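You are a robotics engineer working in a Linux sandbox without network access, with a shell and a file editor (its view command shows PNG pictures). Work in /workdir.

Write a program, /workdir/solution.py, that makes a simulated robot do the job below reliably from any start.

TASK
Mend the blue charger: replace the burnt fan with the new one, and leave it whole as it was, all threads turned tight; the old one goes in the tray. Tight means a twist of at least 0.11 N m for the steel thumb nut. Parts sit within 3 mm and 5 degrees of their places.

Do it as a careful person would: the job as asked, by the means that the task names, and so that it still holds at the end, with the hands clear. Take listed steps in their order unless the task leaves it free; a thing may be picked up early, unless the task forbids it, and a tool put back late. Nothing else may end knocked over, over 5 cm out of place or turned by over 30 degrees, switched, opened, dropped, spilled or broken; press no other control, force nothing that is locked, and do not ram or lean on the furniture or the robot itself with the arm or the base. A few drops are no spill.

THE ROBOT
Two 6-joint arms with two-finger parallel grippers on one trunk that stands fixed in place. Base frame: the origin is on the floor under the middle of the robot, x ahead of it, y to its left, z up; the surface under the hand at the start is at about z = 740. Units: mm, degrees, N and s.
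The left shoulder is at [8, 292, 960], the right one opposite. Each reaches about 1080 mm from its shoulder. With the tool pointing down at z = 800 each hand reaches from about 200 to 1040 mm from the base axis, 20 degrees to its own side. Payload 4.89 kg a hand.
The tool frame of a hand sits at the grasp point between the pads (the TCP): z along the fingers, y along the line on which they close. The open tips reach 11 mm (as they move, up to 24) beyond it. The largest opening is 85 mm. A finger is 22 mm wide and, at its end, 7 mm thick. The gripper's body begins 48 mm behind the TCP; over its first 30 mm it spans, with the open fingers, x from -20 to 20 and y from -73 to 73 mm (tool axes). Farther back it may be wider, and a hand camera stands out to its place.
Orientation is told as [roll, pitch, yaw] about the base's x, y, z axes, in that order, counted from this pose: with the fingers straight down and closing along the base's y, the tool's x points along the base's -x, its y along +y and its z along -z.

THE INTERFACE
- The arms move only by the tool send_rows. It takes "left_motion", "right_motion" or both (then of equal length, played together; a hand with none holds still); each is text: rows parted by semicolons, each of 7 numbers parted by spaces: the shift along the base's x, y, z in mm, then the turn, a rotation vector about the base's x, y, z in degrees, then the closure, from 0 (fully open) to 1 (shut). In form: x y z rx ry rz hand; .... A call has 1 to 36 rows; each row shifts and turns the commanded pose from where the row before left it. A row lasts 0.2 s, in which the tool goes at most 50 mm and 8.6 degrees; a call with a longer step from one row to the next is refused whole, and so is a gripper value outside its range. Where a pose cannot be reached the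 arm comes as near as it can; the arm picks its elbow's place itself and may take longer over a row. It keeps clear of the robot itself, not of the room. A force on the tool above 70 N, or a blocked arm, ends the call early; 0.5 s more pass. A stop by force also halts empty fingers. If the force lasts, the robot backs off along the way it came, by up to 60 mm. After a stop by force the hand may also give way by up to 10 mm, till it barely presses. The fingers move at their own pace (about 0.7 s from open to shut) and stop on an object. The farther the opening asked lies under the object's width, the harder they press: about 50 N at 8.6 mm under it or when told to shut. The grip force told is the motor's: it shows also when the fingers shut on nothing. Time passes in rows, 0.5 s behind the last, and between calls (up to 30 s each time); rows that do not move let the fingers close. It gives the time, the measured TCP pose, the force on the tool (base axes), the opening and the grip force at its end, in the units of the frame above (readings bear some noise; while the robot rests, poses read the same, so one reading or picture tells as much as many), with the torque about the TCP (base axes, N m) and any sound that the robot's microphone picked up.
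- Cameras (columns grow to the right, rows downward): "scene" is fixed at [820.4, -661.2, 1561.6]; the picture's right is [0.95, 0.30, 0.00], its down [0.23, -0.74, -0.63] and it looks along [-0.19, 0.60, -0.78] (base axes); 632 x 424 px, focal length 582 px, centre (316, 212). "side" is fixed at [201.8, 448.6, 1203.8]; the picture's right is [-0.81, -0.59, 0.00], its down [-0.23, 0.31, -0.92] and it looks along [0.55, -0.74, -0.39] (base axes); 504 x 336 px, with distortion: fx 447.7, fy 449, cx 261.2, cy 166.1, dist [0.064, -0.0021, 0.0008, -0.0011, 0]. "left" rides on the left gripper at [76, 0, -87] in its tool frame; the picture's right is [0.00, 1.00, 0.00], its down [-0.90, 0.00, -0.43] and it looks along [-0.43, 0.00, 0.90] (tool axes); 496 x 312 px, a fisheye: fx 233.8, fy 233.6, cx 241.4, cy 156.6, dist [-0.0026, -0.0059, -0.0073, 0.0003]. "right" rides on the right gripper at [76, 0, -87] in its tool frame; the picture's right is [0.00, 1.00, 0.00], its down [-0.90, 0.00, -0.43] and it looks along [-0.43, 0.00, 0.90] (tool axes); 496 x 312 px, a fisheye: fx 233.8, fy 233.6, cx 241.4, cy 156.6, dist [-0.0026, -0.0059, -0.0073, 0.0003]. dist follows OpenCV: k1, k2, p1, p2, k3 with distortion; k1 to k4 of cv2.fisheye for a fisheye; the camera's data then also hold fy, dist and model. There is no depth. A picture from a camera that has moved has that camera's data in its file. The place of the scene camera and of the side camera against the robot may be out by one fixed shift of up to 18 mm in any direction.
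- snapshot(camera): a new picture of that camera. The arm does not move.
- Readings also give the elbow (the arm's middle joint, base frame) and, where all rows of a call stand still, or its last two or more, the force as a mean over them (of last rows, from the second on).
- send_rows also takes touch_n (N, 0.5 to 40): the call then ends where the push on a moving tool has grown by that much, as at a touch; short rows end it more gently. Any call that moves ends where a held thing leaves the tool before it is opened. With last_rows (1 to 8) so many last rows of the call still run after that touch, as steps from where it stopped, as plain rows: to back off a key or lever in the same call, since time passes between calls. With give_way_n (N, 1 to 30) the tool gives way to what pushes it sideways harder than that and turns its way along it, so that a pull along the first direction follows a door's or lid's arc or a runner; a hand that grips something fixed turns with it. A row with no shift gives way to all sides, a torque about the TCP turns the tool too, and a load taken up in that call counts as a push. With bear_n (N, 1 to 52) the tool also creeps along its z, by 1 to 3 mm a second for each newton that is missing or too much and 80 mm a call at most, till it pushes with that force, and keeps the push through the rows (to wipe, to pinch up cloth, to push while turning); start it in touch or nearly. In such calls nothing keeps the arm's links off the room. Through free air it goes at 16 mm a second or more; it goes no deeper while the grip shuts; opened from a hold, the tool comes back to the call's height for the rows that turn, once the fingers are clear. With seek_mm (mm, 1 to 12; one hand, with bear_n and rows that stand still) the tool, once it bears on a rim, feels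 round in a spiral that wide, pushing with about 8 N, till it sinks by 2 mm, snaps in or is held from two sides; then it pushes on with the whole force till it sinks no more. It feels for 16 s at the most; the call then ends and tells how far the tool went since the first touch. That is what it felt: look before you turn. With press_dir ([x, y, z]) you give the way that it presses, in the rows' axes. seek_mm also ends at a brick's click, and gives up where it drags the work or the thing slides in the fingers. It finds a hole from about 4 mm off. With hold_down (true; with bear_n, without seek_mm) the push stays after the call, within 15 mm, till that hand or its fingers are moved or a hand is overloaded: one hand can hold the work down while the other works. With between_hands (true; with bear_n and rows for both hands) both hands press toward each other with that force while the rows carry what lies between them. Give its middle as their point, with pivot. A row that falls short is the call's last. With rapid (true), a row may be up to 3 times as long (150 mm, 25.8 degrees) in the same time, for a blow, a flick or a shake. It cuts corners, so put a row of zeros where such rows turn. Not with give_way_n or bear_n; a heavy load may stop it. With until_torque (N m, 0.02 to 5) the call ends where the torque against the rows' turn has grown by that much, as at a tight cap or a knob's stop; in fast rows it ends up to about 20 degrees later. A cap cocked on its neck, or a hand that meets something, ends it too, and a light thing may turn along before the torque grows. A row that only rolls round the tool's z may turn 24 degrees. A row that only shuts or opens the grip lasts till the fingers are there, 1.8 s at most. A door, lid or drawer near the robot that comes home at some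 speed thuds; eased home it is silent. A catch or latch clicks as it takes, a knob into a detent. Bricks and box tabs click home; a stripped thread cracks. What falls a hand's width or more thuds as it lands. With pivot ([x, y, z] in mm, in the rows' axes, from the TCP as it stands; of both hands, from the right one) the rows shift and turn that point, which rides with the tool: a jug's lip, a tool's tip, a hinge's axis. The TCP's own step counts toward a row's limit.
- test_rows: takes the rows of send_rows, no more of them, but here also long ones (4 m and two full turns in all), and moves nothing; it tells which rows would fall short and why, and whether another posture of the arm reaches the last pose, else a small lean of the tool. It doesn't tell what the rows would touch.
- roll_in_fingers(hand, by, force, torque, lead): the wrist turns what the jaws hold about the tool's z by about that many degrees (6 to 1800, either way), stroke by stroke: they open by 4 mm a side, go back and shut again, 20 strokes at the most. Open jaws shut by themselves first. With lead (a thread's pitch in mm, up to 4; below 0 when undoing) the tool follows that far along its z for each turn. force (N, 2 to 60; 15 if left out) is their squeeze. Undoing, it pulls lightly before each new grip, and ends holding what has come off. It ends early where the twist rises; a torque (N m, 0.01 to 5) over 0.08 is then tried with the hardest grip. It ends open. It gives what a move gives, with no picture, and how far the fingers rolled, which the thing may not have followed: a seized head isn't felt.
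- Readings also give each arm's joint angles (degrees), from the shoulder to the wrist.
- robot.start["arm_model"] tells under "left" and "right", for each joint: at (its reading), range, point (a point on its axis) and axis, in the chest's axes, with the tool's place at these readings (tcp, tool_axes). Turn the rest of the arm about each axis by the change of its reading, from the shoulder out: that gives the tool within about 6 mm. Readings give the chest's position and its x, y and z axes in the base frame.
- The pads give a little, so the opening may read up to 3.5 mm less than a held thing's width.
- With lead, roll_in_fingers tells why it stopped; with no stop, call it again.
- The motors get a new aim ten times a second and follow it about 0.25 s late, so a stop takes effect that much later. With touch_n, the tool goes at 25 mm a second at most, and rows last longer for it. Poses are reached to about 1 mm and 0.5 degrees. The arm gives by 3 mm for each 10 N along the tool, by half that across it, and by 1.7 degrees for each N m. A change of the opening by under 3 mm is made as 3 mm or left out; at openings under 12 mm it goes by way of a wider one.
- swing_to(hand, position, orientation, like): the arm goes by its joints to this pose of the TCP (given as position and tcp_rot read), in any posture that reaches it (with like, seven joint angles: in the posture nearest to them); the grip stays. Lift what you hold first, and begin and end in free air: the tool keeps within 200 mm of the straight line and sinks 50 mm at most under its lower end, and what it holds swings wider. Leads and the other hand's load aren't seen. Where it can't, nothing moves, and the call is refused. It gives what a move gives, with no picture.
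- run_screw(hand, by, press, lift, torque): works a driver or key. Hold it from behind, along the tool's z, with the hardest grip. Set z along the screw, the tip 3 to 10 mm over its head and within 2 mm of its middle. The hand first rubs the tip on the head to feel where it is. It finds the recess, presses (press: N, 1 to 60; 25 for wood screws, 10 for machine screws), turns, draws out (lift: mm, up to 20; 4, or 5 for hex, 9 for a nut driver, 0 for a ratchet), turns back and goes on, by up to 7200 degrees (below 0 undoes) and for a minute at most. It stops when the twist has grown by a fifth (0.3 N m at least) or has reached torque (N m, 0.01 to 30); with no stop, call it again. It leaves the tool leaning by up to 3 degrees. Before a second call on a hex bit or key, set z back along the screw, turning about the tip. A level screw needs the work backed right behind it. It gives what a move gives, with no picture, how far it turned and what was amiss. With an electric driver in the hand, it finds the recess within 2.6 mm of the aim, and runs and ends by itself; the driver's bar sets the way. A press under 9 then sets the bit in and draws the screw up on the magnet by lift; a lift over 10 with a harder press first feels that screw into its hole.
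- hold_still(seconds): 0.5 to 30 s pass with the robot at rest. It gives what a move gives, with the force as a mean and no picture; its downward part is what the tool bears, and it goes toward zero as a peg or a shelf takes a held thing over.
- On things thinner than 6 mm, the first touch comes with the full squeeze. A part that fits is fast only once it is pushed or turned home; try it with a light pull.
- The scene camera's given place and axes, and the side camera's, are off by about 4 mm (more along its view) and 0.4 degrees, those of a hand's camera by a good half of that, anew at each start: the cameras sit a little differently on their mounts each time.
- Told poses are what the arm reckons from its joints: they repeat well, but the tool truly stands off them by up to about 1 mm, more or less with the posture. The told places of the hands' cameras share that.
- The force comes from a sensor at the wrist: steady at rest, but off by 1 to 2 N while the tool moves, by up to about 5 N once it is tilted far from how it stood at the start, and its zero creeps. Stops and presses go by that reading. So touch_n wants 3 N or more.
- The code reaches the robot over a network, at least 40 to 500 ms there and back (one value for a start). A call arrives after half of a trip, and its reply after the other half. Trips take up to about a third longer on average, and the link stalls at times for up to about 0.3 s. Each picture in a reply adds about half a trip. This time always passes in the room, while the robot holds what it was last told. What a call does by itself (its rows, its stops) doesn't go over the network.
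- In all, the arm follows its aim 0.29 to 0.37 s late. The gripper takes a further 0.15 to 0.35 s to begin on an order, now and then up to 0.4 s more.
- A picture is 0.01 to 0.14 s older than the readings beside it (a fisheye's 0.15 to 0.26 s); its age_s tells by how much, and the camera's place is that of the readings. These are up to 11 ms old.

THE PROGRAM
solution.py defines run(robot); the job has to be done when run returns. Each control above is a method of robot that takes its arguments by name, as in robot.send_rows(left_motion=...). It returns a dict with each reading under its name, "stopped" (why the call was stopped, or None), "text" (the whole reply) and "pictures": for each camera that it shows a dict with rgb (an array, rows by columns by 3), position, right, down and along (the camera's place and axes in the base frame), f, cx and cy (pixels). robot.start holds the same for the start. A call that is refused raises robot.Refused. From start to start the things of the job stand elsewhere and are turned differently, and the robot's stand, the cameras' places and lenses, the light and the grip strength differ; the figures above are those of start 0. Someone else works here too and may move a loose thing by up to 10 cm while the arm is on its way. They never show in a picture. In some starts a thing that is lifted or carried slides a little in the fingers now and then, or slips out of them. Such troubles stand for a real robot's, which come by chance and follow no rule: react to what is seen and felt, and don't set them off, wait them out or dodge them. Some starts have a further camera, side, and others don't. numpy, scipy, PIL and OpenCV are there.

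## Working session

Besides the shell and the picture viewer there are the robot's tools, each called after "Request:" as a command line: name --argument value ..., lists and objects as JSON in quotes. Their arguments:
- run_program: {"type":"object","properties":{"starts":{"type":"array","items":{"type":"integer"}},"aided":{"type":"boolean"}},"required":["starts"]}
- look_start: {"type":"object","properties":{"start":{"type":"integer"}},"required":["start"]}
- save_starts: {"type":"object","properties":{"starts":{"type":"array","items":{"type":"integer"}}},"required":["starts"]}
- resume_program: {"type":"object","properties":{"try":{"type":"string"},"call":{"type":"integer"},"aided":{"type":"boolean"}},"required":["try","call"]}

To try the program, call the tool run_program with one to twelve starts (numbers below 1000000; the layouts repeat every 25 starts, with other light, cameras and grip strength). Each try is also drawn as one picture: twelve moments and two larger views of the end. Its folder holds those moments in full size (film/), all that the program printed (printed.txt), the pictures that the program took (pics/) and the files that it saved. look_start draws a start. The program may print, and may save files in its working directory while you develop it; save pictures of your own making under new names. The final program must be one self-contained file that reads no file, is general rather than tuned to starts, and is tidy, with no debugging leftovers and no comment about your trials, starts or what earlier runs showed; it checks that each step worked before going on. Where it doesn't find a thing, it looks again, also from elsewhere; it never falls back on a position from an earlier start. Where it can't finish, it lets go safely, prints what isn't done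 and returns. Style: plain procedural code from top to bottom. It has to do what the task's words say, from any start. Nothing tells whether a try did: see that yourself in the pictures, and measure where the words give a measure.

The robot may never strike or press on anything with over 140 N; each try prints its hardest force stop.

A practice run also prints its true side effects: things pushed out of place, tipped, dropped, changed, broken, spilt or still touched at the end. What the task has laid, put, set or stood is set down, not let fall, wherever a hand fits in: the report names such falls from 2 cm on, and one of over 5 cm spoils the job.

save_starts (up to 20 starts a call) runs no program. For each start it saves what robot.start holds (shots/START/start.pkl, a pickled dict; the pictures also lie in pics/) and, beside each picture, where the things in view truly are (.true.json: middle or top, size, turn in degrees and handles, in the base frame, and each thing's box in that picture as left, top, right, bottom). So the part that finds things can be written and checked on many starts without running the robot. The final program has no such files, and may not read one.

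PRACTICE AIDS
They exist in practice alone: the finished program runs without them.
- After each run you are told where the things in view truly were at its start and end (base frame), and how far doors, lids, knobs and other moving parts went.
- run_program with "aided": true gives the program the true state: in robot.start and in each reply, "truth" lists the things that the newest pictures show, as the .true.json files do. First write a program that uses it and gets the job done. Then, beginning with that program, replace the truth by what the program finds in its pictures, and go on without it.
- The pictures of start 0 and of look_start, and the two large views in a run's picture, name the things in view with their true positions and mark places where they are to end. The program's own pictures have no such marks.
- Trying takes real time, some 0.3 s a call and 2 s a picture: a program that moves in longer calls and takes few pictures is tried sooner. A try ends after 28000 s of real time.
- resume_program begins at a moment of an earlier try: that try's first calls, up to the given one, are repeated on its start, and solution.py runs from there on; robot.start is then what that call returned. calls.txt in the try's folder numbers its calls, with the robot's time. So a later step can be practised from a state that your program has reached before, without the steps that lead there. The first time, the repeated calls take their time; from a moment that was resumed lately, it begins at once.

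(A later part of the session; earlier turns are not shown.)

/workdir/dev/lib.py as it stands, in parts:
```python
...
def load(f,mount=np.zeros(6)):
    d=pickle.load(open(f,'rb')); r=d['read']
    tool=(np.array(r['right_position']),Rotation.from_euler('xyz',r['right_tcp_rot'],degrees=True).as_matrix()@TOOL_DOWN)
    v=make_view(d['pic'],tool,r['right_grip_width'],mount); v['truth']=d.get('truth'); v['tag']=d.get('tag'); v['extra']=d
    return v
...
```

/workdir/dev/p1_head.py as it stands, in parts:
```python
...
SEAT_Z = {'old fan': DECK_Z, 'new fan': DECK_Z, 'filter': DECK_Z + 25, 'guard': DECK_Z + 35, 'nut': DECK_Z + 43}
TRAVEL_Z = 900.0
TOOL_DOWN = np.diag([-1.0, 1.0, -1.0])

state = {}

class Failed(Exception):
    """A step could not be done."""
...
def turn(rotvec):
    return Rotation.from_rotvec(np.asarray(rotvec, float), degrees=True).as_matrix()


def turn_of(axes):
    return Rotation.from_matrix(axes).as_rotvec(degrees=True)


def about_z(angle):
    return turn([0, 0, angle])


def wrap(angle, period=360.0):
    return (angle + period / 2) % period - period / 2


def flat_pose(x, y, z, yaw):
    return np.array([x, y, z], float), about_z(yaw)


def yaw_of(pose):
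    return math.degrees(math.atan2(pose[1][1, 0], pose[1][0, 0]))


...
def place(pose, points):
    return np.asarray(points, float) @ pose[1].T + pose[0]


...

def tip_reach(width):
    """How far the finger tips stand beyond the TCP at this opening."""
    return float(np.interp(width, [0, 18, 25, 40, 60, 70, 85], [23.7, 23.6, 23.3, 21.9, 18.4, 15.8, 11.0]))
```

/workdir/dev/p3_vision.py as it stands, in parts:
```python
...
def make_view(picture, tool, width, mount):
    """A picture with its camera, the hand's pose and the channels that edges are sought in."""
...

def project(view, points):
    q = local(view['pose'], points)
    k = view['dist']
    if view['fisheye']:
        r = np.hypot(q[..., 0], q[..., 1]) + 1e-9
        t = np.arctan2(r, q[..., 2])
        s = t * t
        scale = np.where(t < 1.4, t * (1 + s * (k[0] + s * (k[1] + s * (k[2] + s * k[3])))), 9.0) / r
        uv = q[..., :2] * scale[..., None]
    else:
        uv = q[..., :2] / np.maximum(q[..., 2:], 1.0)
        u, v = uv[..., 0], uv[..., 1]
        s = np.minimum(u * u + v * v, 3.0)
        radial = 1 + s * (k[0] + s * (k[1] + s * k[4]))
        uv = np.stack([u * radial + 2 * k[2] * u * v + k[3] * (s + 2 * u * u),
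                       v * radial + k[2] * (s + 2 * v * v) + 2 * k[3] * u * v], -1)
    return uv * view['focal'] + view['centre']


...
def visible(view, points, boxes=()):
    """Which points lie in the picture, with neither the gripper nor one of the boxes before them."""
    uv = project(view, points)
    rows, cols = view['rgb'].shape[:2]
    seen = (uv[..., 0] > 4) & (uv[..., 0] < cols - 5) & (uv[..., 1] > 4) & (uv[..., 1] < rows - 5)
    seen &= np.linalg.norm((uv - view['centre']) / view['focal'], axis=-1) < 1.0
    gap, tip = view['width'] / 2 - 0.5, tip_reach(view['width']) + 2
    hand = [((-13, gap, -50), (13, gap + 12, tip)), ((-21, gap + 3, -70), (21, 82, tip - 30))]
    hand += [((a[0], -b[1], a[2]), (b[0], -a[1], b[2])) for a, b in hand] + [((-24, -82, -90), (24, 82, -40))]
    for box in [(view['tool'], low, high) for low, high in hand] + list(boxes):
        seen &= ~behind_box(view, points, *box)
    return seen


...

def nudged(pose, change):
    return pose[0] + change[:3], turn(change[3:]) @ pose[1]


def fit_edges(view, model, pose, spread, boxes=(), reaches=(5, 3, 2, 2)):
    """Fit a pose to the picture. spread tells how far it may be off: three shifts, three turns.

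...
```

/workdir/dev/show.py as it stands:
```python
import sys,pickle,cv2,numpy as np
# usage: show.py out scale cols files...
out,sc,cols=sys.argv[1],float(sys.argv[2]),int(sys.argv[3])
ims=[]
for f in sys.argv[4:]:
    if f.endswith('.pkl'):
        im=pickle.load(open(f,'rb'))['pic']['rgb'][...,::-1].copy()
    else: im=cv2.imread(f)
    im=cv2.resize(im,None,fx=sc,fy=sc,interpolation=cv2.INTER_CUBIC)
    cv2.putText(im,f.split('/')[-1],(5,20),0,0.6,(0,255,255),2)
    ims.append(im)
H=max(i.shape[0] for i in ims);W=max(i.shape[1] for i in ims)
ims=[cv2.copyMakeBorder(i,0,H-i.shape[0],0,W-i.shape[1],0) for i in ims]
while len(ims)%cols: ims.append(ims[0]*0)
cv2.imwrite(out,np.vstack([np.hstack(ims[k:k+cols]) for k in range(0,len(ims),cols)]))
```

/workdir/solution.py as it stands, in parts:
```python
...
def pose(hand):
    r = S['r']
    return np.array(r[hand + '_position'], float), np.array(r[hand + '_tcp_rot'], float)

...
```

```bash
cd /workdir; cat > dev/p2_motion.py <<'E'


# ---------------------------------------------------------------- motion
# The hand's pose has its z upward, so that its yaw and tilt read like those of a part.

def note(reply):
    """Keep the newest readings of the right hand."""
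    axes = Rotation.from_euler('xyz', reply['right_tcp_rot'], degrees=True).as_matrix()
    state.update(reply=reply, hand=(np.array(reply['right_position'], float), axes), width=reply['right_grip_width'],
                 wrist=reply['right_joint angles'][-1])
    if reply.get('stopped') or 'aim' not in state:
        state['aim'] = state['hand']
    return reply


def send(robot, steps, **options):
    """Play rows of shift and turn at the opening last asked. Tells whether they were stopped."""
    steps = np.diff(np.round(np.cumsum(steps, 0), 1), axis=0, prepend=0)
    closure = 1 - state['opening'] / FULLY_OPEN
    text = '; '.join(' '.join('%.1f' % value for value in step) + ' %.3f' % closure for step in steps)
    for step in steps:
        state['aim'] = nudged(state['aim'], step)
    return bool(note(robot.send_rows(right_motion=text, **options))['stopped'])


def set_fingers(robot, opening):
    state['opening'] = opening
    send(robot, [np.zeros(6)])


def wrist_turn(goal):
    """The turn about z that takes the hand to this pose, and the wrist joint's angle there."""
    now, then = state['hand'][0] - state['arm foot'], goal[0] - state['arm foot']
    unturned = state['wrist'] + math.degrees(math.atan2(then[1], then[0]) - math.atan2(now[1], now[0]))
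    wrist = wrap(unturned - yaw_of(goal) + yaw_of(state['hand']))
    return unturned - wrist, wrist


def move(robot, goal, step=45.0, rest=1, **options):
    """Go straight to a pose of the hand. Tells whether something stopped it on the way."""
    spin = wrist_turn(goal)[0]
    spin += wrap(yaw_of(state['hand']) - yaw_of(state['aim']))
    shift = goal[0] - state['aim'][0]
    lean = turn_of(goal[1] @ (about_z(spin) @ state['aim'][1]).T)
    count = max(1, math.ceil(np.linalg.norm(shift) / step), math.ceil(abs(spin) / 8.3))
    leans = math.ceil(np.linalg.norm(lean) / 4 - 0.02)
    steps = [np.r_[shift, 0, 0, spin] / count] * count + [np.r_[0, 0, 0, lean / max(leans, 1)]] * leans + [np.zeros(6)] * rest
    for first in range(0, len(steps), 36):
        if send(robot, steps[first:first + 36], **options):
            return True
    if not options and np.linalg.norm(goal[0] - state['hand'][0]) > 5:
        state['aim'] = state['hand']
        raise Failed('the hand could not reach %s' % np.round(goal[0]))
    return False


def move_z(robot, z, **options):
    aim = state['aim']
    return move(robot, (np.r_[aim[0][:2], z], aim[1]), **options)


def line_up(robot, goal, within=0.3):
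    """Go to a pose close by, and correct what the arm's friction leaves over."""
    move(robot, goal)
    for _ in range(6):
        miss = np.r_[goal[0] - state['hand'][0], turn_of(goal[1] @ state['hand'][1].T)]
        if math.hypot(miss[0], miss[1]) <= within and np.abs(miss[3:]).max() <= 0.4:
            break
        send(robot, [0.6 * miss, np.zeros(6)])


def travel(robot, goal, height=TRAVEL_Z):
    """Go up, across and down to a pose in free air. Tells whether something stopped the hand."""
    height = max(height, goal[0][2])
    if state['hand'][0][2] < height - 3 and move_z(robot, height, rest=0):
        return True
    if move(robot, (np.r_[goal[0][:2], height], goal[1]), rest=int(goal[0][2] == height)):
        return True
    return goal[0][2] < height and move(robot, goal)


def park_left_arm(robot):
    shift = np.array(LEFT_PARKED) - state['reply']['left_position']
    count = math.ceil(np.linalg.norm(shift) / 40)
    note(robot.send_rows(left_motion='; '.join(['%.1f %.1f %.1f 0 0 0 0' % tuple(shift / count)] * count)))
E
python3 - <<'E'
import re
p='/workdir/dev/p1_head.py'; s=open(p).read()
s=s.replace("TRAVEL_Z = 900.0\n","TRAVEL_Z = 900.0\nFULLY_OPEN = 85.0\nLEFT_PARKED = (450.0, 480.0, 1080.0)\n")
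s=s.replace('''def tip_reach(''','''def nudged(pose, change):
    """A pose after a shift and a turn, both in the base's axes."""
    return pose[0] + change[:3], turn(change[3:]) @ pose[1]


def tip_reach(''')
open(p,'w').write(s)
p='/workdir/dev/p3_vision.py'; s=open(p).read()
s=s.replace('''def nudged(pose, change):
    return pose[0] + change[:3], turn(change[3:]) @ pose[1]


''','')
s=s.replace("((-24, -82, -90), (24, 82, -40))","((-21, -82, -90), (21, 82, -47))")
s=s.replace('''def project(view, points):''','''def look(robot):
    picture = robot.snapshot(camera='right')['pictures']['right']
    hand = state['hand']
    return make_view(picture, (hand[0], hand[1] @ TOOL_DOWN), state['width'], state['mount'])


def project(view, points):''')
open(p,'w').write(s)
E
cat > dev/harness.py <<'E'


# ---- development harness
import pickle
_n = [0]
def look(robot, tag=''):
    r = robot.snapshot(camera='right')
    picture = r['pictures']['right']
    _n[0] += 1
    state['truth'] = r.get('truth')
    pickle.dump(dict(pic=picture, read={k: v for k, v in state['reply'].items() if k not in ('pictures', 'truth', 'arm_model')}, truth=r.get('truth'), mount=state['mount']), open('%03d_%s.pkl' % (_n[0], tag), 'wb'))
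    hand = state['hand']
    return make_view(picture, (hand[0], hand[1] @ TOOL_DOWN), state['width'], state['mount'])

def brief(tag):
    r = state['reply']
    print(tag, 't', r['clock'], r['right_position'], r['right_tcp_rot'], 'F', r['right_force'], 'T', r['right_ft_torque'], 'w', r['right_grip_width'], r['right_finger_force'], 'stop', (r['stopped'] or '')[:150], r.get('sound', ''))

def thing(name, truth=None):
    t = truth or state['truth']
    t = t['things'] if isinstance(t, dict) else t
    return [x for x in t if x['name'] == name and 'centre' in x]

def tr(names):
    t = state['reply'].get('truth') or state['truth']
    for n in names:
        for x in thing(n, t):
            print('    ', n, x['centre'], x['yaw'], x['tilt'], x['foot_top_z'])

def begin(robot, opening=FULLY_OPEN):
    state.clear()
    state.update(opening=opening, mount=np.zeros(6))
    state['arm foot'] = np.array([60., -420, 0])
    note(robot.start)
np.set_printoptions(precision=2, suppress=True, linewidth=200)
E
cat > dev/c1.py <<'E'

def run(robot):
    begin(robot)
    park_left_arm(robot)
    known = {}
    def grab():
        for n in ('blue charger', 'new fan', 'tray'):
            if thing(n): known[n] = thing(n)[0]
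    for k, x in enumerate((635, 835)):
        move(robot, flat_pose(x, -120, 1050, 0)); look(robot, 'out%d' % k); grab()
    c = known['blue charger']; C = flat_pose(*c['centre'][:2], 798, c['yaw'])
    for k, (dx, dy, z, a) in enumerate(((0, 0, 960, 0), (0, 0, 895, 0), (0, 0, 895, 90), (0, 0, 960, 90), (0, 0, 895, 180), (0, 0, 960, 180), (0, 0, 895, 270), (-40, 0, 885, 0))):
        g = flat_pose(*place(C, [dx, dy, 0])[:2], z, c['yaw'] + a)
        if abs(wrist_turn(g)[1]) > 165:
            g = flat_pose(*g[0], c['yaw'] + a - 32 * np.sign(-wrist_turn(g)[1]))
        move(robot, g); look(robot, 'ch%d' % k); grab()
    t = known['tray']
    travel(robot, flat_pose(*t['centre'][:2], 900, 0)); look(robot, 'tray'); grab()
    f = known['new fan']
    for k in range(3):
        f = known['new fan']; F = flat_pose(*f['centre'][:2], 742, f['yaw']); F = (place(F, [-4.5, 0, 0]), F[1])
        yaw = f['yaw'] if abs(wrap(f['yaw'])) < 100 else f['yaw'] + 180
        travel(robot, flat_pose(*F[0][:2], 900, yaw)); look(robot, 'fan_hi'); grab()
        if known['new fan']['centre'] == f['centre']: break
    set_fingers(robot, 72)
    move_z(robot, 815); look(robot, 'fan_mid')
    s = move_z(robot, 769, step=5, touch_n=5); look(robot, 'fan_at'); brief('at')
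    if s: 
        move_z(robot, 900); return
    set_fingers(robot, 0); brief('shut')
    move_z(robot, 830); look(robot, 'fan_held'); brief('held')
    move_z(robot, 780); move_z(robot, 762, step=1.5, touch_n=4); brief('down')
    set_fingers(robot, 72); move_z(robot, 900)
E
cat > dev/mk.sh <<'E'
#!/bin/bash
# usage: mk.sh experiment.py
cd /workdir/dev; cat p1_head.py p2_motion.py p3_vision.py $(ls p4_find.py p5_job.py 2>/dev/null) harness.py "$@" > ../solution.py; python3 -m py_compile ../solution.py
E
chmod +x dev/mk.sh; dev/mk.sh c1.py
```

```text
(no output)
```

Request:
run_program --starts '[26,27,28,29]' --aided true

```text
start 26: the program ran to its end; ended at 56 s after 38 calls; force stops 0; side effects: none; picture: runs/009_start26/film.png
truly, at the start (base frame, mm): blue charger middle [657.0, -105.0, 795.0], turned -97.0 degrees; new fan middle [596.0, -268.0, 754.0], turned 53.0 degrees; white dust filter middle [657.0, -105.0, 828.0], turned -97.0 degrees; grey finger guard middle [657.0, -105.0, 837.0], turned -97.0 degrees; steel thumb nut middle [636.0, -77.0, 848.0], turned -97.0 degrees; steel thumb nut middle [679.0, -133.0, 848.0], turned -97.0 degrees; burnt fan middle [657.0, -109.0, 810.0], turned -97.0 degrees; tray top [659.0, 90.0, 746.0], turned -90.0 degrees; silver finned converter middle [644.0, 211.0, 752.0], turned 3.0 degrees; tray middle [659.0, 90.0, 754.0], turned -90.0 degrees; brown return box right front ear middle [556.0, 300.0, 741.0], turned to -0.0 degrees (shut 90.0, open 0.0); brown return box right side middle [626.0, 300.0, 741.0], turned to 0.0 degrees (shut 90.0, open 0.0); brown return box right back ear middle [693.0, 300.0, 741.0], turned to 0.0 degrees (shut 90.0, open 0.0); brown return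 box wall top middle [535.0, 400.0, 741.0], turned to -0.0 degrees (shut 90.0, open 0.0); brown return box front wall middle [557.0, 400.0, 741.0], turned to -0.0 degrees (shut 90.0, open 0.0); brown return box inner wall middle [513.0, 400.0, 741.0], turned to 0.0 degrees (shut 90.0, open 0.0)
truly, at the end (base frame, mm): blue charger middle [657.0, -105.0, 795.0], turned -97.0 degrees; new fan middle [595.0, -268.0, 754.0], turned 53.0 degrees; white dust filter middle [657.0, -105.0, 828.0], turned -97.0 degrees; grey finger guard middle [657.0, -105.0, 837.0], turned -97.0 degrees; steel thumb nut middle [636.0, -77.0, 848.0], turned -97.0 degrees; steel thumb nut middle [679.0, -133.0, 848.0], turned -97.0 degrees; burnt fan middle [657.0, -109.0, 810.0], turned -97.0 degrees; tray top [659.0, 90.0, 746.0], turned -90.0 degrees; brown return box inner wall middle [513.0, 400.0, 741.0], turned to 0.0 degrees (shut 90.0, open 0.0); brown return box left front ear middle [556.0, 501.0, 741.0], turned to -0.0 degrees (shut 90.0, open 0.0); brown return box wall top middle [535.0, 400.0, 741.0], turned to -0.0 degrees (shut 90.0, open 0.0); brown return box front wall middle [557.0, 400.0, 741.0], turned to -0.0 degrees (shut 90.0, open 0.0); brown return box left side middle [626.0, 501.0, 741.0], turned to 0.0 degrees (shut 90.0, open 0.0); brown return box middle [626.0, 400.0, 741.0], turned -90.0 degrees; brown return box right front ear middle [556.0, 300.0, 741.0], turned to -0.0 degrees (shut 90.0, open 0.0); tray middle [659.0, 90.0, 754.0], turned -90.0 degrees
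truly, parts that move: brown return box right front ear turns from 90 (shut) to 0 (open) degrees: -0 at the start, -0 to -0 on the way, -0 at the end; brown return box right side turns from 90 (shut) to 0 (open) degrees: 0 at the start, 0 to 0 on the way, 0 at the end; brown return box right back ear turns from 90 (shut) to 0 (open) degrees: 0 at the start, 0 to 0 on the way, 0 at the end; brown return box wall top turns from 90 (shut) to 0 (open) degrees: -0 at the start, -0 to -0 on the way, -0 at the end; brown return box front wall turns from 90 (shut) to 0 (open) degrees: -0 at the start, -0 to -0 on the way, -0 at the end; brown return box inner wall turns from 90 (shut) to 0 (open) degrees: 0 at the start, 0 to 0 on the way, 0 at the end; brown return box left front ear turns from 90 (shut) to 0 (open) degrees: -0 at the start, -0 to -0 on the way, -0 at the end; brown return box left side turns from 90 (shut) to 0 (open) degrees: 0 at the start, 0 to 0 on the way, 0 at the end
at t 45.1 [592.8, -272.0, 768.9] [0.2, 0.1, 53.1] F [0.9, 0.2, 0.8] T [-0.05, 0.13, -0.02] w 72.2 0.0 stop  
shut t 47.2 [592.7, -272.0, 769.3] [0.1, 0.0, 53.1] F [0.9, 0.6, 1.0] T [-0.09, 0.11, -0.01] w 59.9 46.7 stop  
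held t 48.6 [593.1, -272.2, 830.1] [0.2, 0.0, 53.1] F [1.1, 0.8, -0.4] T [-0.14, 0.16, -0.02] w 59.9 46.3 stop  
down t 53.0 [593.2, -271.9, 769.4] [0.1, 0.0, 53.1] F [0.9, 0.6, 1.0] T [-0.06, 0.06, -0.01] w 59.9 46.2 stop stopped in row 11 (right hand): the force on the tool changed by as much as was asked; the commanded pose now lies on the row's line, as far along as

start 27: the program ran to its end; ended at 52 s after 38 calls; force stops 0; side effects: none; picture: runs/009_start27/film.png
truly, at the start (base frame, mm): blue charger middle [630.0, -51.0, 795.0], turned -77.0 degrees; new fan middle [794.0, -9.0, 754.0], turned 57.0 degrees; white dust filter middle [630.0, -51.0, 828.0], turned -77.0 degrees; grey finger guard middle [630.0, -51.0, 837.0], turned -77.0 degrees; steel thumb nut middle [600.0, -33.0, 848.0], turned -77.0 degrees; steel thumb nut middle [660.0, -70.0, 848.0], turned -77.0 degrees; burnt fan middle [631.0, -56.0, 810.0], turned -77.0 degrees; tray top [709.0, 190.0, 746.0], turned -90.0 degrees; silver finned converter middle [694.0, 311.0, 752.0], turned 3.0 degrees; brown return box right front ear middle [606.0, 400.0, 741.0], turned to -0.0 degrees (shut 90.0, open 0.0); tray middle [709.0, 190.0, 754.0], turned -90.0 degrees; three-legged ferrite core middle [705.0, -655.0, 769.0], turned -87.0 degrees; brown return box right side middle [676.0, 400.0, 741.0], turned to 0.0 degrees (shut 90.0, open 0.0); yellow primary coil middle [790.0, -660.0, 752.0], turned -95.0 degrees; brown return box right back ear middle [743.0, 400.0, 741.0], turned to 0.0 degrees (shut 90.0, open 0.0); brown return box inner wall middle [563.0, 500.0, 741.0], turned to 0.0 degrees (shut 90.0, open 0.0)
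truly, at the end (base frame, mm): blue charger middle [630.0, -51.0, 795.0], turned -77.0 degrees; new fan middle [794.0, -8.0, 754.0], turned 57.0 degrees; white dust filter middle [630.0, -51.0, 828.0], turned -77.0 degrees; grey finger guard middle [630.0, -51.0, 837.0], turned -77.0 degrees; steel thumb nut middle [600.0, -33.0, 848.0], turned -77.0 degrees; steel thumb nut middle [660.0, -70.0, 848.0], turned -77.0 degrees; burnt fan middle [631.0, -56.0, 810.0], turned -77.0 degrees; tray top [709.0, 190.0, 746.0], turned -90.0 degrees; fan leaflet middle [1044.0, 30.0, 874.0], turned -97.0 degrees; tray middle [709.0, 190.0, 754.0], turned -90.0 degrees; brown return box inner wall middle [563.0, 500.0, 741.0], turned to 0.0 degrees (shut 90.0, open 0.0); brown return box wall top middle [585.0, 500.0, 741.0], turned to -0.0 degrees (shut 90.0, open 0.0); silver finned converter middle [694.0, 311.0, 752.0], turned 3.0 degrees; brown return box front wall middle [607.0, 500.0, 741.0], turned to -0.0 degrees (shut 90.0, open 0.0); brown return box right front ear middle [606.0, 400.0, 741.0], turned to -0.0 degrees (shut 90.0, open 0.0); brown return box left front ear middle [606.0, 601.0, 741.0], turned to -0.0 degrees (shut 90.0, open 0.0)
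truly, parts that move: brown return box right front ear turns from 90 (shut) to 0 (open) degrees: -0 at the start, -0 to -0 on the way, -0 at the end; brown return box right side turns from 90 (shut) to 0 (open) degrees: 0 at the start, 0 to 0 on the way, 0 at the end; brown return box right back ear turns from 90 (shut) to 0 (open) degrees: 0 at the start, 0 to 0 on the way, 0 at the end; brown return box inner wall turns from 90 (shut) to 0 (open) degrees: 0 at the start, 0 to 0 on the way, 0 at the end; brown return box wall top turns from 90 (shut) to 0 (open) degrees: -0 at the start, -0 to -0 on the way, -0 at the end; brown return box front wall turns from 90 (shut) to 0 (open) degrees: -0 at the start, -0 to -0 on the way, -0 at the end; brown return box left front ear turns from 90 (shut) to 0 (open) degrees: -0 at the start, -0 to -0 on the way, -0 at the end; brown return box left side turns from 90 (shut) to 0 (open) degrees: 0 at the start, 0 to 0 on the way, 0 at the end
at t 41.7 [791.5, -12.9, 768.5] [0.0, -0.1, 57.0] F [0.0, 0.3, 0.5] T [-0.05, 0.01, 0.0] w 72.3 0.2 stop  
shut t 43.9 [791.5, -12.9, 768.7] [0.0, -0.1, 57.0] F [0.0, 0.3, 0.6] T [-0.03, 0.01, 0.0] w 60.2 46.8 stop  
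held t 45.2 [791.3, -13.1, 829.5] [0.1, -0.1, 57.0] F [0.6, -0.2, -1.1] T [0.02, 0.11, -0.01] w 60.2 46.7 stop  
down t 49.6 [791.6, -12.6, 768.8] [0.0, -0.1, 57.0] F [-0.3, -0.4, 0.9] T [0.03, 0.0, 0.03] w 60.2 46.8 stop stopped in row 12 (right hand): the force on the tool changed by as much as was asked; the commanded pose now lies on the row's line, as far along as

start 28: the program crashed; ended at 32 s after 23 calls; force stops 0; side effects: none; picture: runs/009_start28/film.png
truly, at the start (base frame, mm): blue charger middle [738.0, -36.0, 795.0], turned -63.0 degrees; new fan middle [802.0, -217.0, 754.0], turned -68.0 degrees; white dust filter middle [738.0, -36.0, 828.0], turned -63.0 degrees; grey finger guard middle [738.0, -36.0, 837.0], turned -63.0 degrees; steel thumb nut middle [704.0, -25.0, 848.0], turned -63.0 degrees; steel thumb nut middle [772.0, -47.0, 848.0], turned -63.0 degrees; burnt fan middle [740.0, -40.0, 810.0], turned -63.0 degrees; tray top [809.0, 140.0, 746.0], turned -90.0 degrees; brown return box right front ear middle [706.0, 350.0, 741.0], turned to -0.0 degrees (shut 90.0, open 0.0); silver finned converter middle [794.0, 261.0, 752.0], turned 3.0 degrees; brown return box right side middle [776.0, 350.0, 741.0], turned to 0.0 degrees (shut 90.0, open 0.0); brown return box inner wall middle [663.0, 450.0, 741.0], turned to 0.0 degrees (shut 90.0, open 0.0); brown return box wall top middle [685.0, 450.0, 741.0], turned to -0.0 degrees (shut 90.0, open 0.0); brown return box front wall middle [707.0, 450.0, 741.0], turned to -0.0 degrees (shut 90.0, open 0.0); tray middle [809.0, 140.0, 754.0], turned -90.0 degrees; brown return box right back ear middle [843.0, 350.0, 741.0], turned to 0.0 degrees (shut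 90.0, open 0.0)
truly, at the end (base frame, mm): blue charger middle [738.0, -36.0, 795.0], turned -63.0 degrees; new fan middle [802.0, -217.0, 754.0], turned -68.0 degrees; white dust filter middle [738.0, -36.0, 828.0], turned -63.0 degrees; grey finger guard middle [738.0, -36.0, 837.0], turned -63.0 degrees; steel thumb nut middle [704.0, -25.0, 848.0], turned -63.0 degrees; steel thumb nut middle [772.0, -47.0, 848.0], turned -63.0 degrees; burnt fan middle [740.0, -40.0, 810.0], turned -63.0 degrees; tray top [809.0, 140.0, 746.0], turned -90.0 degrees; tray middle [809.0, 140.0, 754.0], turned -90.0 degrees; silver finned converter middle [794.0, 261.0, 752.0], turned 3.0 degrees; brown return box right side middle [776.0, 350.0, 741.0], turned to 0.0 degrees (shut 90.0, open 0.0); brown return box right back ear middle [843.0, 350.0, 741.0], turned to 0.0 degrees (shut 90.0, open 0.0); brown return box right front ear middle [706.0, 350.0, 741.0], turned to -0.0 degrees (shut 90.0, open 0.0); brown return box right lid wing middle [909.0, 360.0, 741.0], turned to 0.0 degrees (shut 90.0, open 0.0); fan leaflet middle [1086.0, -27.0, 874.0], turned -105.0 degrees; brown return box middle [776.0, 450.0, 741.0], turned -90.0 degrees
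truly, parts that move: brown return box right front ear turns from 90 (shut) to 0 (open) degrees: -0 at the start, -0 to -0 on the way, -0 at the end; brown return box right side turns from 90 (shut) to 0 (open) degrees: 0 at the start, 0 to 0 on the way, 0 at the end; brown return box inner wall turns from 90 (shut) to 0 (open) degrees: 0 at the start, 0 to 0 on the way, 0 at the end; brown return box wall top turns from 90 (shut) to 0 (open) degrees: -0 at the start, -0 to -0 on the way, -0 at the end; brown return box front wall turns from 90 (shut) to 0 (open) degrees: -0 at the start, -0 to -0 on the way, -0 at the end; brown return box right back ear turns from 90 (shut) to 0 (open) degrees: 0 at the start, 0 to 0 on the way, 0 at the end; brown return box left front ear turns from 90 (shut) to 0 (open) degrees: -0 at the start, -0 to -0 on the way, -0 at the end; brown return box right lid wing turns from 90 (shut) to 0 (open) degrees: 0 at the start, 0 to 0 on the way, 0 at the end
Traceback (most recent call last):
  File "solution.py", line 415, in run
    travel(robot, flat_pose(*t['centre'][:2], 900, 0)); look(robot, 'tray'); grab()
    ~~~~~~^^^^^^^^^^^^^^^^^^^^^^^^^^^^^^^^^^^^^^^^^^^^
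  File "solution.py", line 164, in travel
    if move(robot, (np.r_[goal[0][:2], height], goal[1]), rest=int(goal[0][2] == height)):
       ~~~~^^^^^^^^^^^^^^^^^^^^^^^^^^^^^^^^^^^^^^^^^^^^^^^^^^^^^^^^^^^^^^^^^^^^^^^^^^^^^^
  File "solution.py", line 140, in move
    raise Failed('the hand could not reach %s' % np.round(goal[0]))
<run_path>.Failed: the hand could not reach [809. 140. 900.]

start 29: the program ran to its end; ended at 59 s after 38 calls; force stops 0; side effects: none; picture: runs/009_start29/film.png
truly, at the start (base frame, mm): blue charger middle [852.0, -175.0, 795.0], turned -28.0 degrees; new fan middle [738.0, -353.0, 754.0], turned 158.0 degrees; white dust filter middle [852.0, -175.0, 828.0], turned -28.0 degrees; grey finger guard middle [852.0, -175.0, 837.0], turned -28.0 degrees; steel thumb nut middle [818.0, -185.0, 848.0], turned -28.0 degrees; steel thumb nut middle [886.0, -165.0, 848.0], turned -28.0 degrees; burnt fan middle [856.0, -177.0, 810.0], turned -28.0 degrees; tray top [760.0, -10.0, 746.0], turned -90.0 degrees; brown return box right front ear middle [657.0, 200.0, 741.0], turned to -0.0 degrees (shut 90.0, open 0.0); silver finned converter middle [744.0, 111.0, 752.0], turned 3.0 degrees; brown return box inner wall middle [613.0, 300.0, 741.0], turned to 0.0 degrees (shut 90.0, open 0.0); brown return box right side middle [726.0, 200.0, 741.0], turned to 0.0 degrees (shut 90.0, open 0.0); brown return box wall top middle [635.0, 300.0, 741.0], turned to -0.0 degrees (shut 90.0, open 0.0); brown return box front wall middle [657.0, 300.0, 741.0], turned to -0.0 degrees (shut 90.0, open 0.0); tray middle [760.0, -10.0, 754.0], turned -90.0 degrees; brown return box middle [726.0, 300.0, 741.0], turned -90.0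 degrees
truly, at the end (base frame, mm): blue charger middle [852.0, -175.0, 795.0], turned -28.0 degrees; new fan middle [738.0, -353.0, 754.0], turned 158.0 degrees; white dust filter middle [852.0, -175.0, 828.0], turned -28.0 degrees; grey finger guard middle [852.0, -175.0, 837.0], turned -28.0 degrees; steel thumb nut middle [818.0, -185.0, 848.0], turned -28.0 degrees; steel thumb nut middle [886.0, -165.0, 848.0], turned -28.0 degrees; burnt fan middle [856.0, -177.0, 810.0], turned -28.0 degrees; tray top [760.0, -10.0, 746.0], turned -90.0 degrees; tray middle [760.0, -10.0, 754.0], turned -90.0 degrees; fan leaflet middle [1102.0, -187.0, 874.0], turned -99.0 degrees; brown return box left front ear middle [656.0, 401.0, 741.0], turned to -0.0 degrees (shut 90.0, open 0.0); brown return box inner wall middle [613.0, 300.0, 741.0], turned to 0.0 degrees (shut 90.0, open 0.0); brown return box wall top middle [635.0, 300.0, 741.0], turned to -0.0 degrees (shut 90.0, open 0.0); brown return box front wall middle [657.0, 300.0, 741.0], turned to -0.0 degrees (shut 90.0, open 0.0); brown return box left side middle [726.0, 401.0, 741.0], turned to 0.0 degrees (shut 90.0, open 0.0)
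truly, parts that move: brown return box right front ear turns from 90 (shut) to 0 (open) degrees: -0 at the start, -0 to -0 on the way, -0 at the end; brown return box inner wall turns from 90 (shut) to 0 (open) degrees: 0 at the start, 0 to 0 on the way, 0 at the end; brown return box right side turns from 90 (shut) to 0 (open) degrees: 0 at the start, 0 to 0 on the way, 0 at the end; brown return box wall top turns from 90 (shut) to 0 (open) degrees: -0 at the start, -0 to -0 on the way, -0 at the end; brown return box front wall turns from 90 (shut) to 0 (open) degrees: -0 at the start, -0 to -0 on the way, -0 at the end; brown return box left front ear turns from 90 (shut) to 0 (open) degrees: -0 at the start, -0 to -0 on the way, -0 at the end; brown return box left side turns from 90 (shut) to 0 (open) degrees: 0 at the start, 0 to 0 on the way, 0 at the end; brown return box right back ear turns from 90 (shut) to 0 (open) degrees: 0 at the start, 0 to 0 on the way, 0 at the end
at t 46.7 [741.9, -355.2, 769.0] [-0.1, 0.0, -21.9] F [0.0, -0.1, 0.2] T [0.02, -0.02, 0.01] w 72.5 0.1 stop  
shut t 49.2 [742.0, -355.2, 769.2] [-0.1, 0.0, -22.0] F [-0.2, -0.1, 0.1] T [0.03, -0.06, 0.02] w 60.1 43.7 stop  
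held t 50.7 [741.8, -355.3, 830.5] [-0.1, 0.0, -22.0] F [-0.2, -0.3, -1.1] T [0.07, -0.07, -0.02] w 60.1 44.2 stop  
down t 55.3 [742.2, -355.1, 768.9] [-0.1, 0.0, -21.9] F [0.0, 0.1, 0.7] T [0.01, -0.08, 0.01] w 60.1 43.5 stop stopped in row 11 (right hand): the force on the tool changed by as much as was asked; the commanded pose now lies on the row's line, as far along as
```

```bash
ls /workdir/runs
```

```text
003_start0
004_start0
005_start0
006_start0
007_start0
008_start0
009_start26
009_start27
009_start28
009_start29
```

```bash
cd /workdir; python3 - <<'E'
import json,glob,numpy as np
for n in range(25):
    T={}
    for f in glob.glob('shots/%d/pics/*.true.json'%n):
        for t in json.load(open(f))['things']:
            if 'centre' in t: T[t['name']]=t
    s='%2d'%n
    for k in ('blue charger','new fan','tray','fan leaflet'):
        if k in T:
            c=T[k]['centre']; s+=' | %4d %4d y%4d r%4d'%(c[0],c[1],T[k]['yaw'],np.hypot(c[0]-60,c[1]+420))
        else: s+=' |        -            '
    print(s)
E
python3 dev/show.py v/a.png 0.8 4 runs/009_start2[6-9]/001*.pkl runs/009_start2[6-9]/002*.pkl runs/009_start2[6-9]/004*.pkl runs/009_start2[679]/*fan_held.pkl runs/009_start26/*fan_hi.pkl
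```

```text
 0 |  622 -146 y -86 r 625 |  823  -61 y-100 r 843 |  709   40 y -90 r 795 |        -            
 1 |  657 -105 y -97 r 675 |  596 -269 y  53 r 556 |  660   90 y -90 r 787 |        -            
 2 |  630  -51 y -77 r 679 |  794   -9 y  57 r 841 |  709  190 y -90 r 890 |        -            
 3 |  738  -36 y -63 r 779 |  802 -218 y -68 r 769 |  810  140 y -90 r 936 |        -            
 4 |  852 -175 y -28 r 829 |  738 -353 y 158 r 681 |        -             |        -            
 5 |  847   -6 y -78 r 889 |  684   21 y-132 r 764 |  810  190 y -90 r 966 |        -            
 6 |  723  -79 y-124 r 745 |  900  -73 y 110 r 908 |  810   90 y -90 r 906 |        -            
 7 |  592 -107 y -97 r 617 |  741  -91 y 103 r 756 |  659   90 y -90 r 786 |        -            
 8 |  814  -48 y-103 r 840 |  637    1 y-144 r 714 |  710  140 y -90 r 857 |        -            
 9 |  824  -26 y -48 r 859 |  582 -191 y   3 r 570 |  619   41 y -10 r 724 |        -            
10 |  781  -80 y-137 r 797 |  594  -83 y-164 r 631 |  710  140 y -90 r 857 |        -            
11 |  849  -61 y-118 r 866 |  909 -224 y  82 r 871 |        -             |        -            
12 |  823 -130 y -93 r 816 |  636   13 y  82 r 720 |  760  140 y -90 r 896 |        -            
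13 |  681  -78 y-119 r 708 |  771 -275 y-112 r 725 |  710   90 y -90 r 826 |        -            
14 |  680 -178 y-108 r 665 |  664 -338 y -68 r 609 |  710   40 y -90 r 796 |        -            
15 |  883  -63 y-123 r 897 |  728  -75 y-150 r 751 |        -             |        -            
16 |  625  -71 y -89 r 664 |  868  -68 y-153 r 881 |  709  140 y -90 r 857 |        -            
17 |  878 -198 y -76 r 847 |  612 -269 y-110 r 572 |  691 -123 y  29 r 697 |        -            
18 |  779 -194 y -62 r 753 |  834 -376 y-148 r 775 |  810  -10 y -90 r 854 |        -            
19 |  639  -22 y -95 r 702 |  762 -203 y   7 r 734 |  710  140 y -90 r 857 |        -            
20 |  835  -43 y -92 r 861 |  621  -45 y -52 r 674 |  710  140 y -90 r 857 |        -            
21 |  743  -95 y-134 r 756 |  735 -262 y 131 r 693 |  709   90 y -90 r 825 |        -            
22 |  644 -126 y -94 r 653 |  774 -151 y  99 r 762 |  630   99 y-101 r 770 |        -            
23 |  668 -177 y -77 r 654 |  795 -284 y  -6 r 747 |  709   40 y -90 r 795 |        -            
24 |  713 -154 y-104 r 705 |  618 -315 y 159 r 567 |        -             |        -            
```

View /workdir/v/a.png

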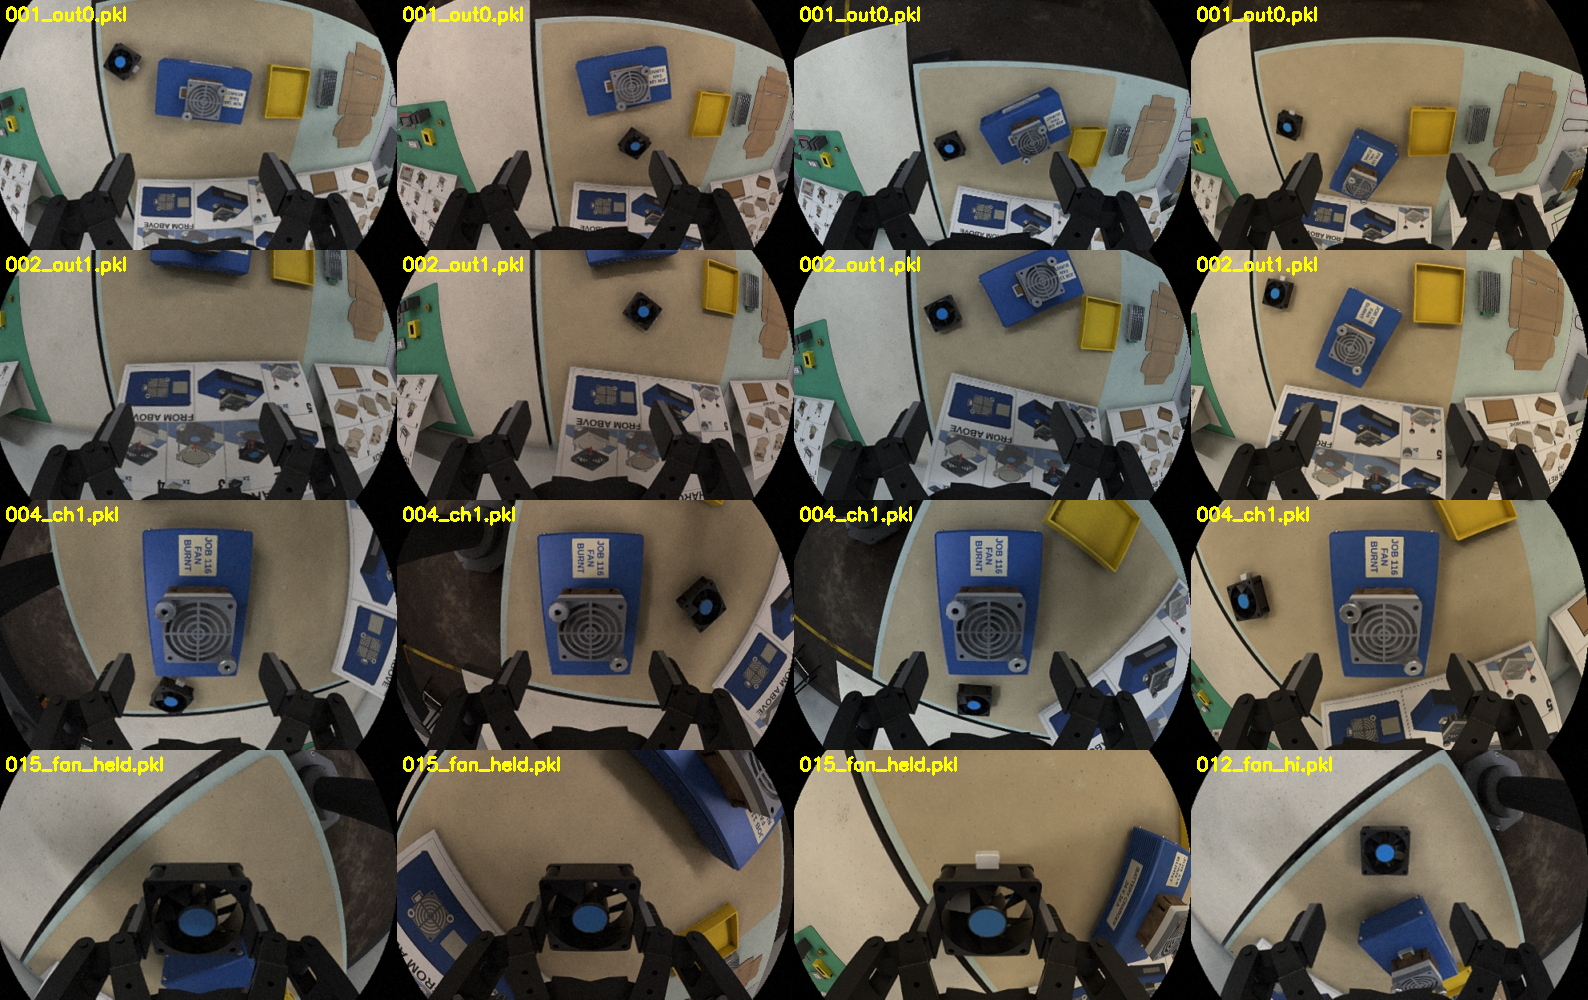

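```bash
cd /workdir; python3 - <<'E'
p='/workdir/dev/p2_motion.py'; s=open(p).read()
a=s.index('def move(robot'); b=s.index('def move_z')
s=s[:a]+'''def stretch(pose):
    """How far from the shoulder this pose of the hand puts the wrist."""
    return np.linalg.norm(place(pose, [0, 0, HAND_LENGTH]) - state['shoulder'])


def within_reach(pose):
    """The pose itself or, where that is too far, the same with the hand leaning outward."""
    outward = pose[0] - state['shoulder']
    axis = np.array([outward[1], -outward[0], 0]) / math.hypot(outward[0], outward[1])
    for angle in np.arange(0, 35, 0.5):
        leaning = pose[0], turn(angle * axis) @ pose[1]
        if stretch(leaning) <= ARM_LENGTH:
            break
    return leaning


def move(robot, goal, step=45.0, rest=1, **options):
    """Go straight to a pose of the hand. Tells whether something stopped it on the way."""
    start = aim = state['aim']
    spin = wrist_turn(goal)[0] + wrap(yaw_of(state['hand']) - yaw_of(start))
    lean = turn_of(goal[1] @ (about_z(spin) @ start[1]).T)
    shift = goal[0] - start[0]
    count = max(1, math.ceil(np.linalg.norm(shift) / step), math.ceil((abs(spin) + np.linalg.norm(lean)) / 8.2))
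    steps = []
    for part in np.arange(1, count + 1) / count:
        axes = turn(part * lean) @ about_z(part * spin) @ start[1]
        steps.append(np.round(np.r_[start[0] + part * shift - aim[0], turn_of(axes @ aim[1].T)], 1))
        aim = nudged(aim, steps[-1])
    steps += [np.zeros(6)] * rest
    for first in range(0, len(steps), 36):
        if send(robot, steps[first:first + 36], **options):
            return True
    if not options and np.linalg.norm(goal[0] - state['hand'][0]) > 5:
        state['aim'] = state['hand']
        raise Failed('the hand could not reach %s' % np.round(goal[0]))
    return False


'''+s[b:]
a=s.index('def travel'); b=s.index('def park_left')
s=s[:a]+'''def travel(robot, goal, height=TRAVEL_Z):
    """Go up, across and down to a pose in free air. Tells whether something stopped the hand."""
    aim, height = state['aim'], max(height, goal[0][2])
    way = [(np.r_[aim[0][:2], height], aim[1])] if aim[0][2] < height - 3 else []
    if goal[0][2] < height:
        way.append((np.r_[goal[0][:2], height], goal[1]))
    return any(move(robot, within_reach(pose), rest=0) for pose in way) or move(robot, within_reach(goal))


'''+s[b:]
s=s.replace("state['arm foot']","state['shoulder']")
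open(p,'w').write(s)
p='/workdir/dev/p1_head.py'; s=open(p).read()
s=s.replace("FULLY_OPEN = 85.0\n","FULLY_OPEN = 85.0\nHAND_LENGTH = 242.0\nARM_LENGTH = 920.0\n")
open(p,'w').write(s)
p='/workdir/dev/harness.py'; s=open(p).read()
s=s.replace("state['arm foot'] = np.array([60., -420, 0])","state['shoulder'] = np.array([60., -420, 960])")
open(p,'w').write(s)
p='/workdir/dev/c1.py'; s=open(p).read()
s=s.replace("move(robot, g); look","travel(robot, g, 880); look").replace("move_z(robot, 815); look","travel(robot, flat_pose(*F[0][:2], 815, yaw)); look").replace("move_z(robot, 900)","move_z(robot, 830)")
open(p,'w').write(s)
E
dev/mk.sh c1.py
```

```text
(no output)
```

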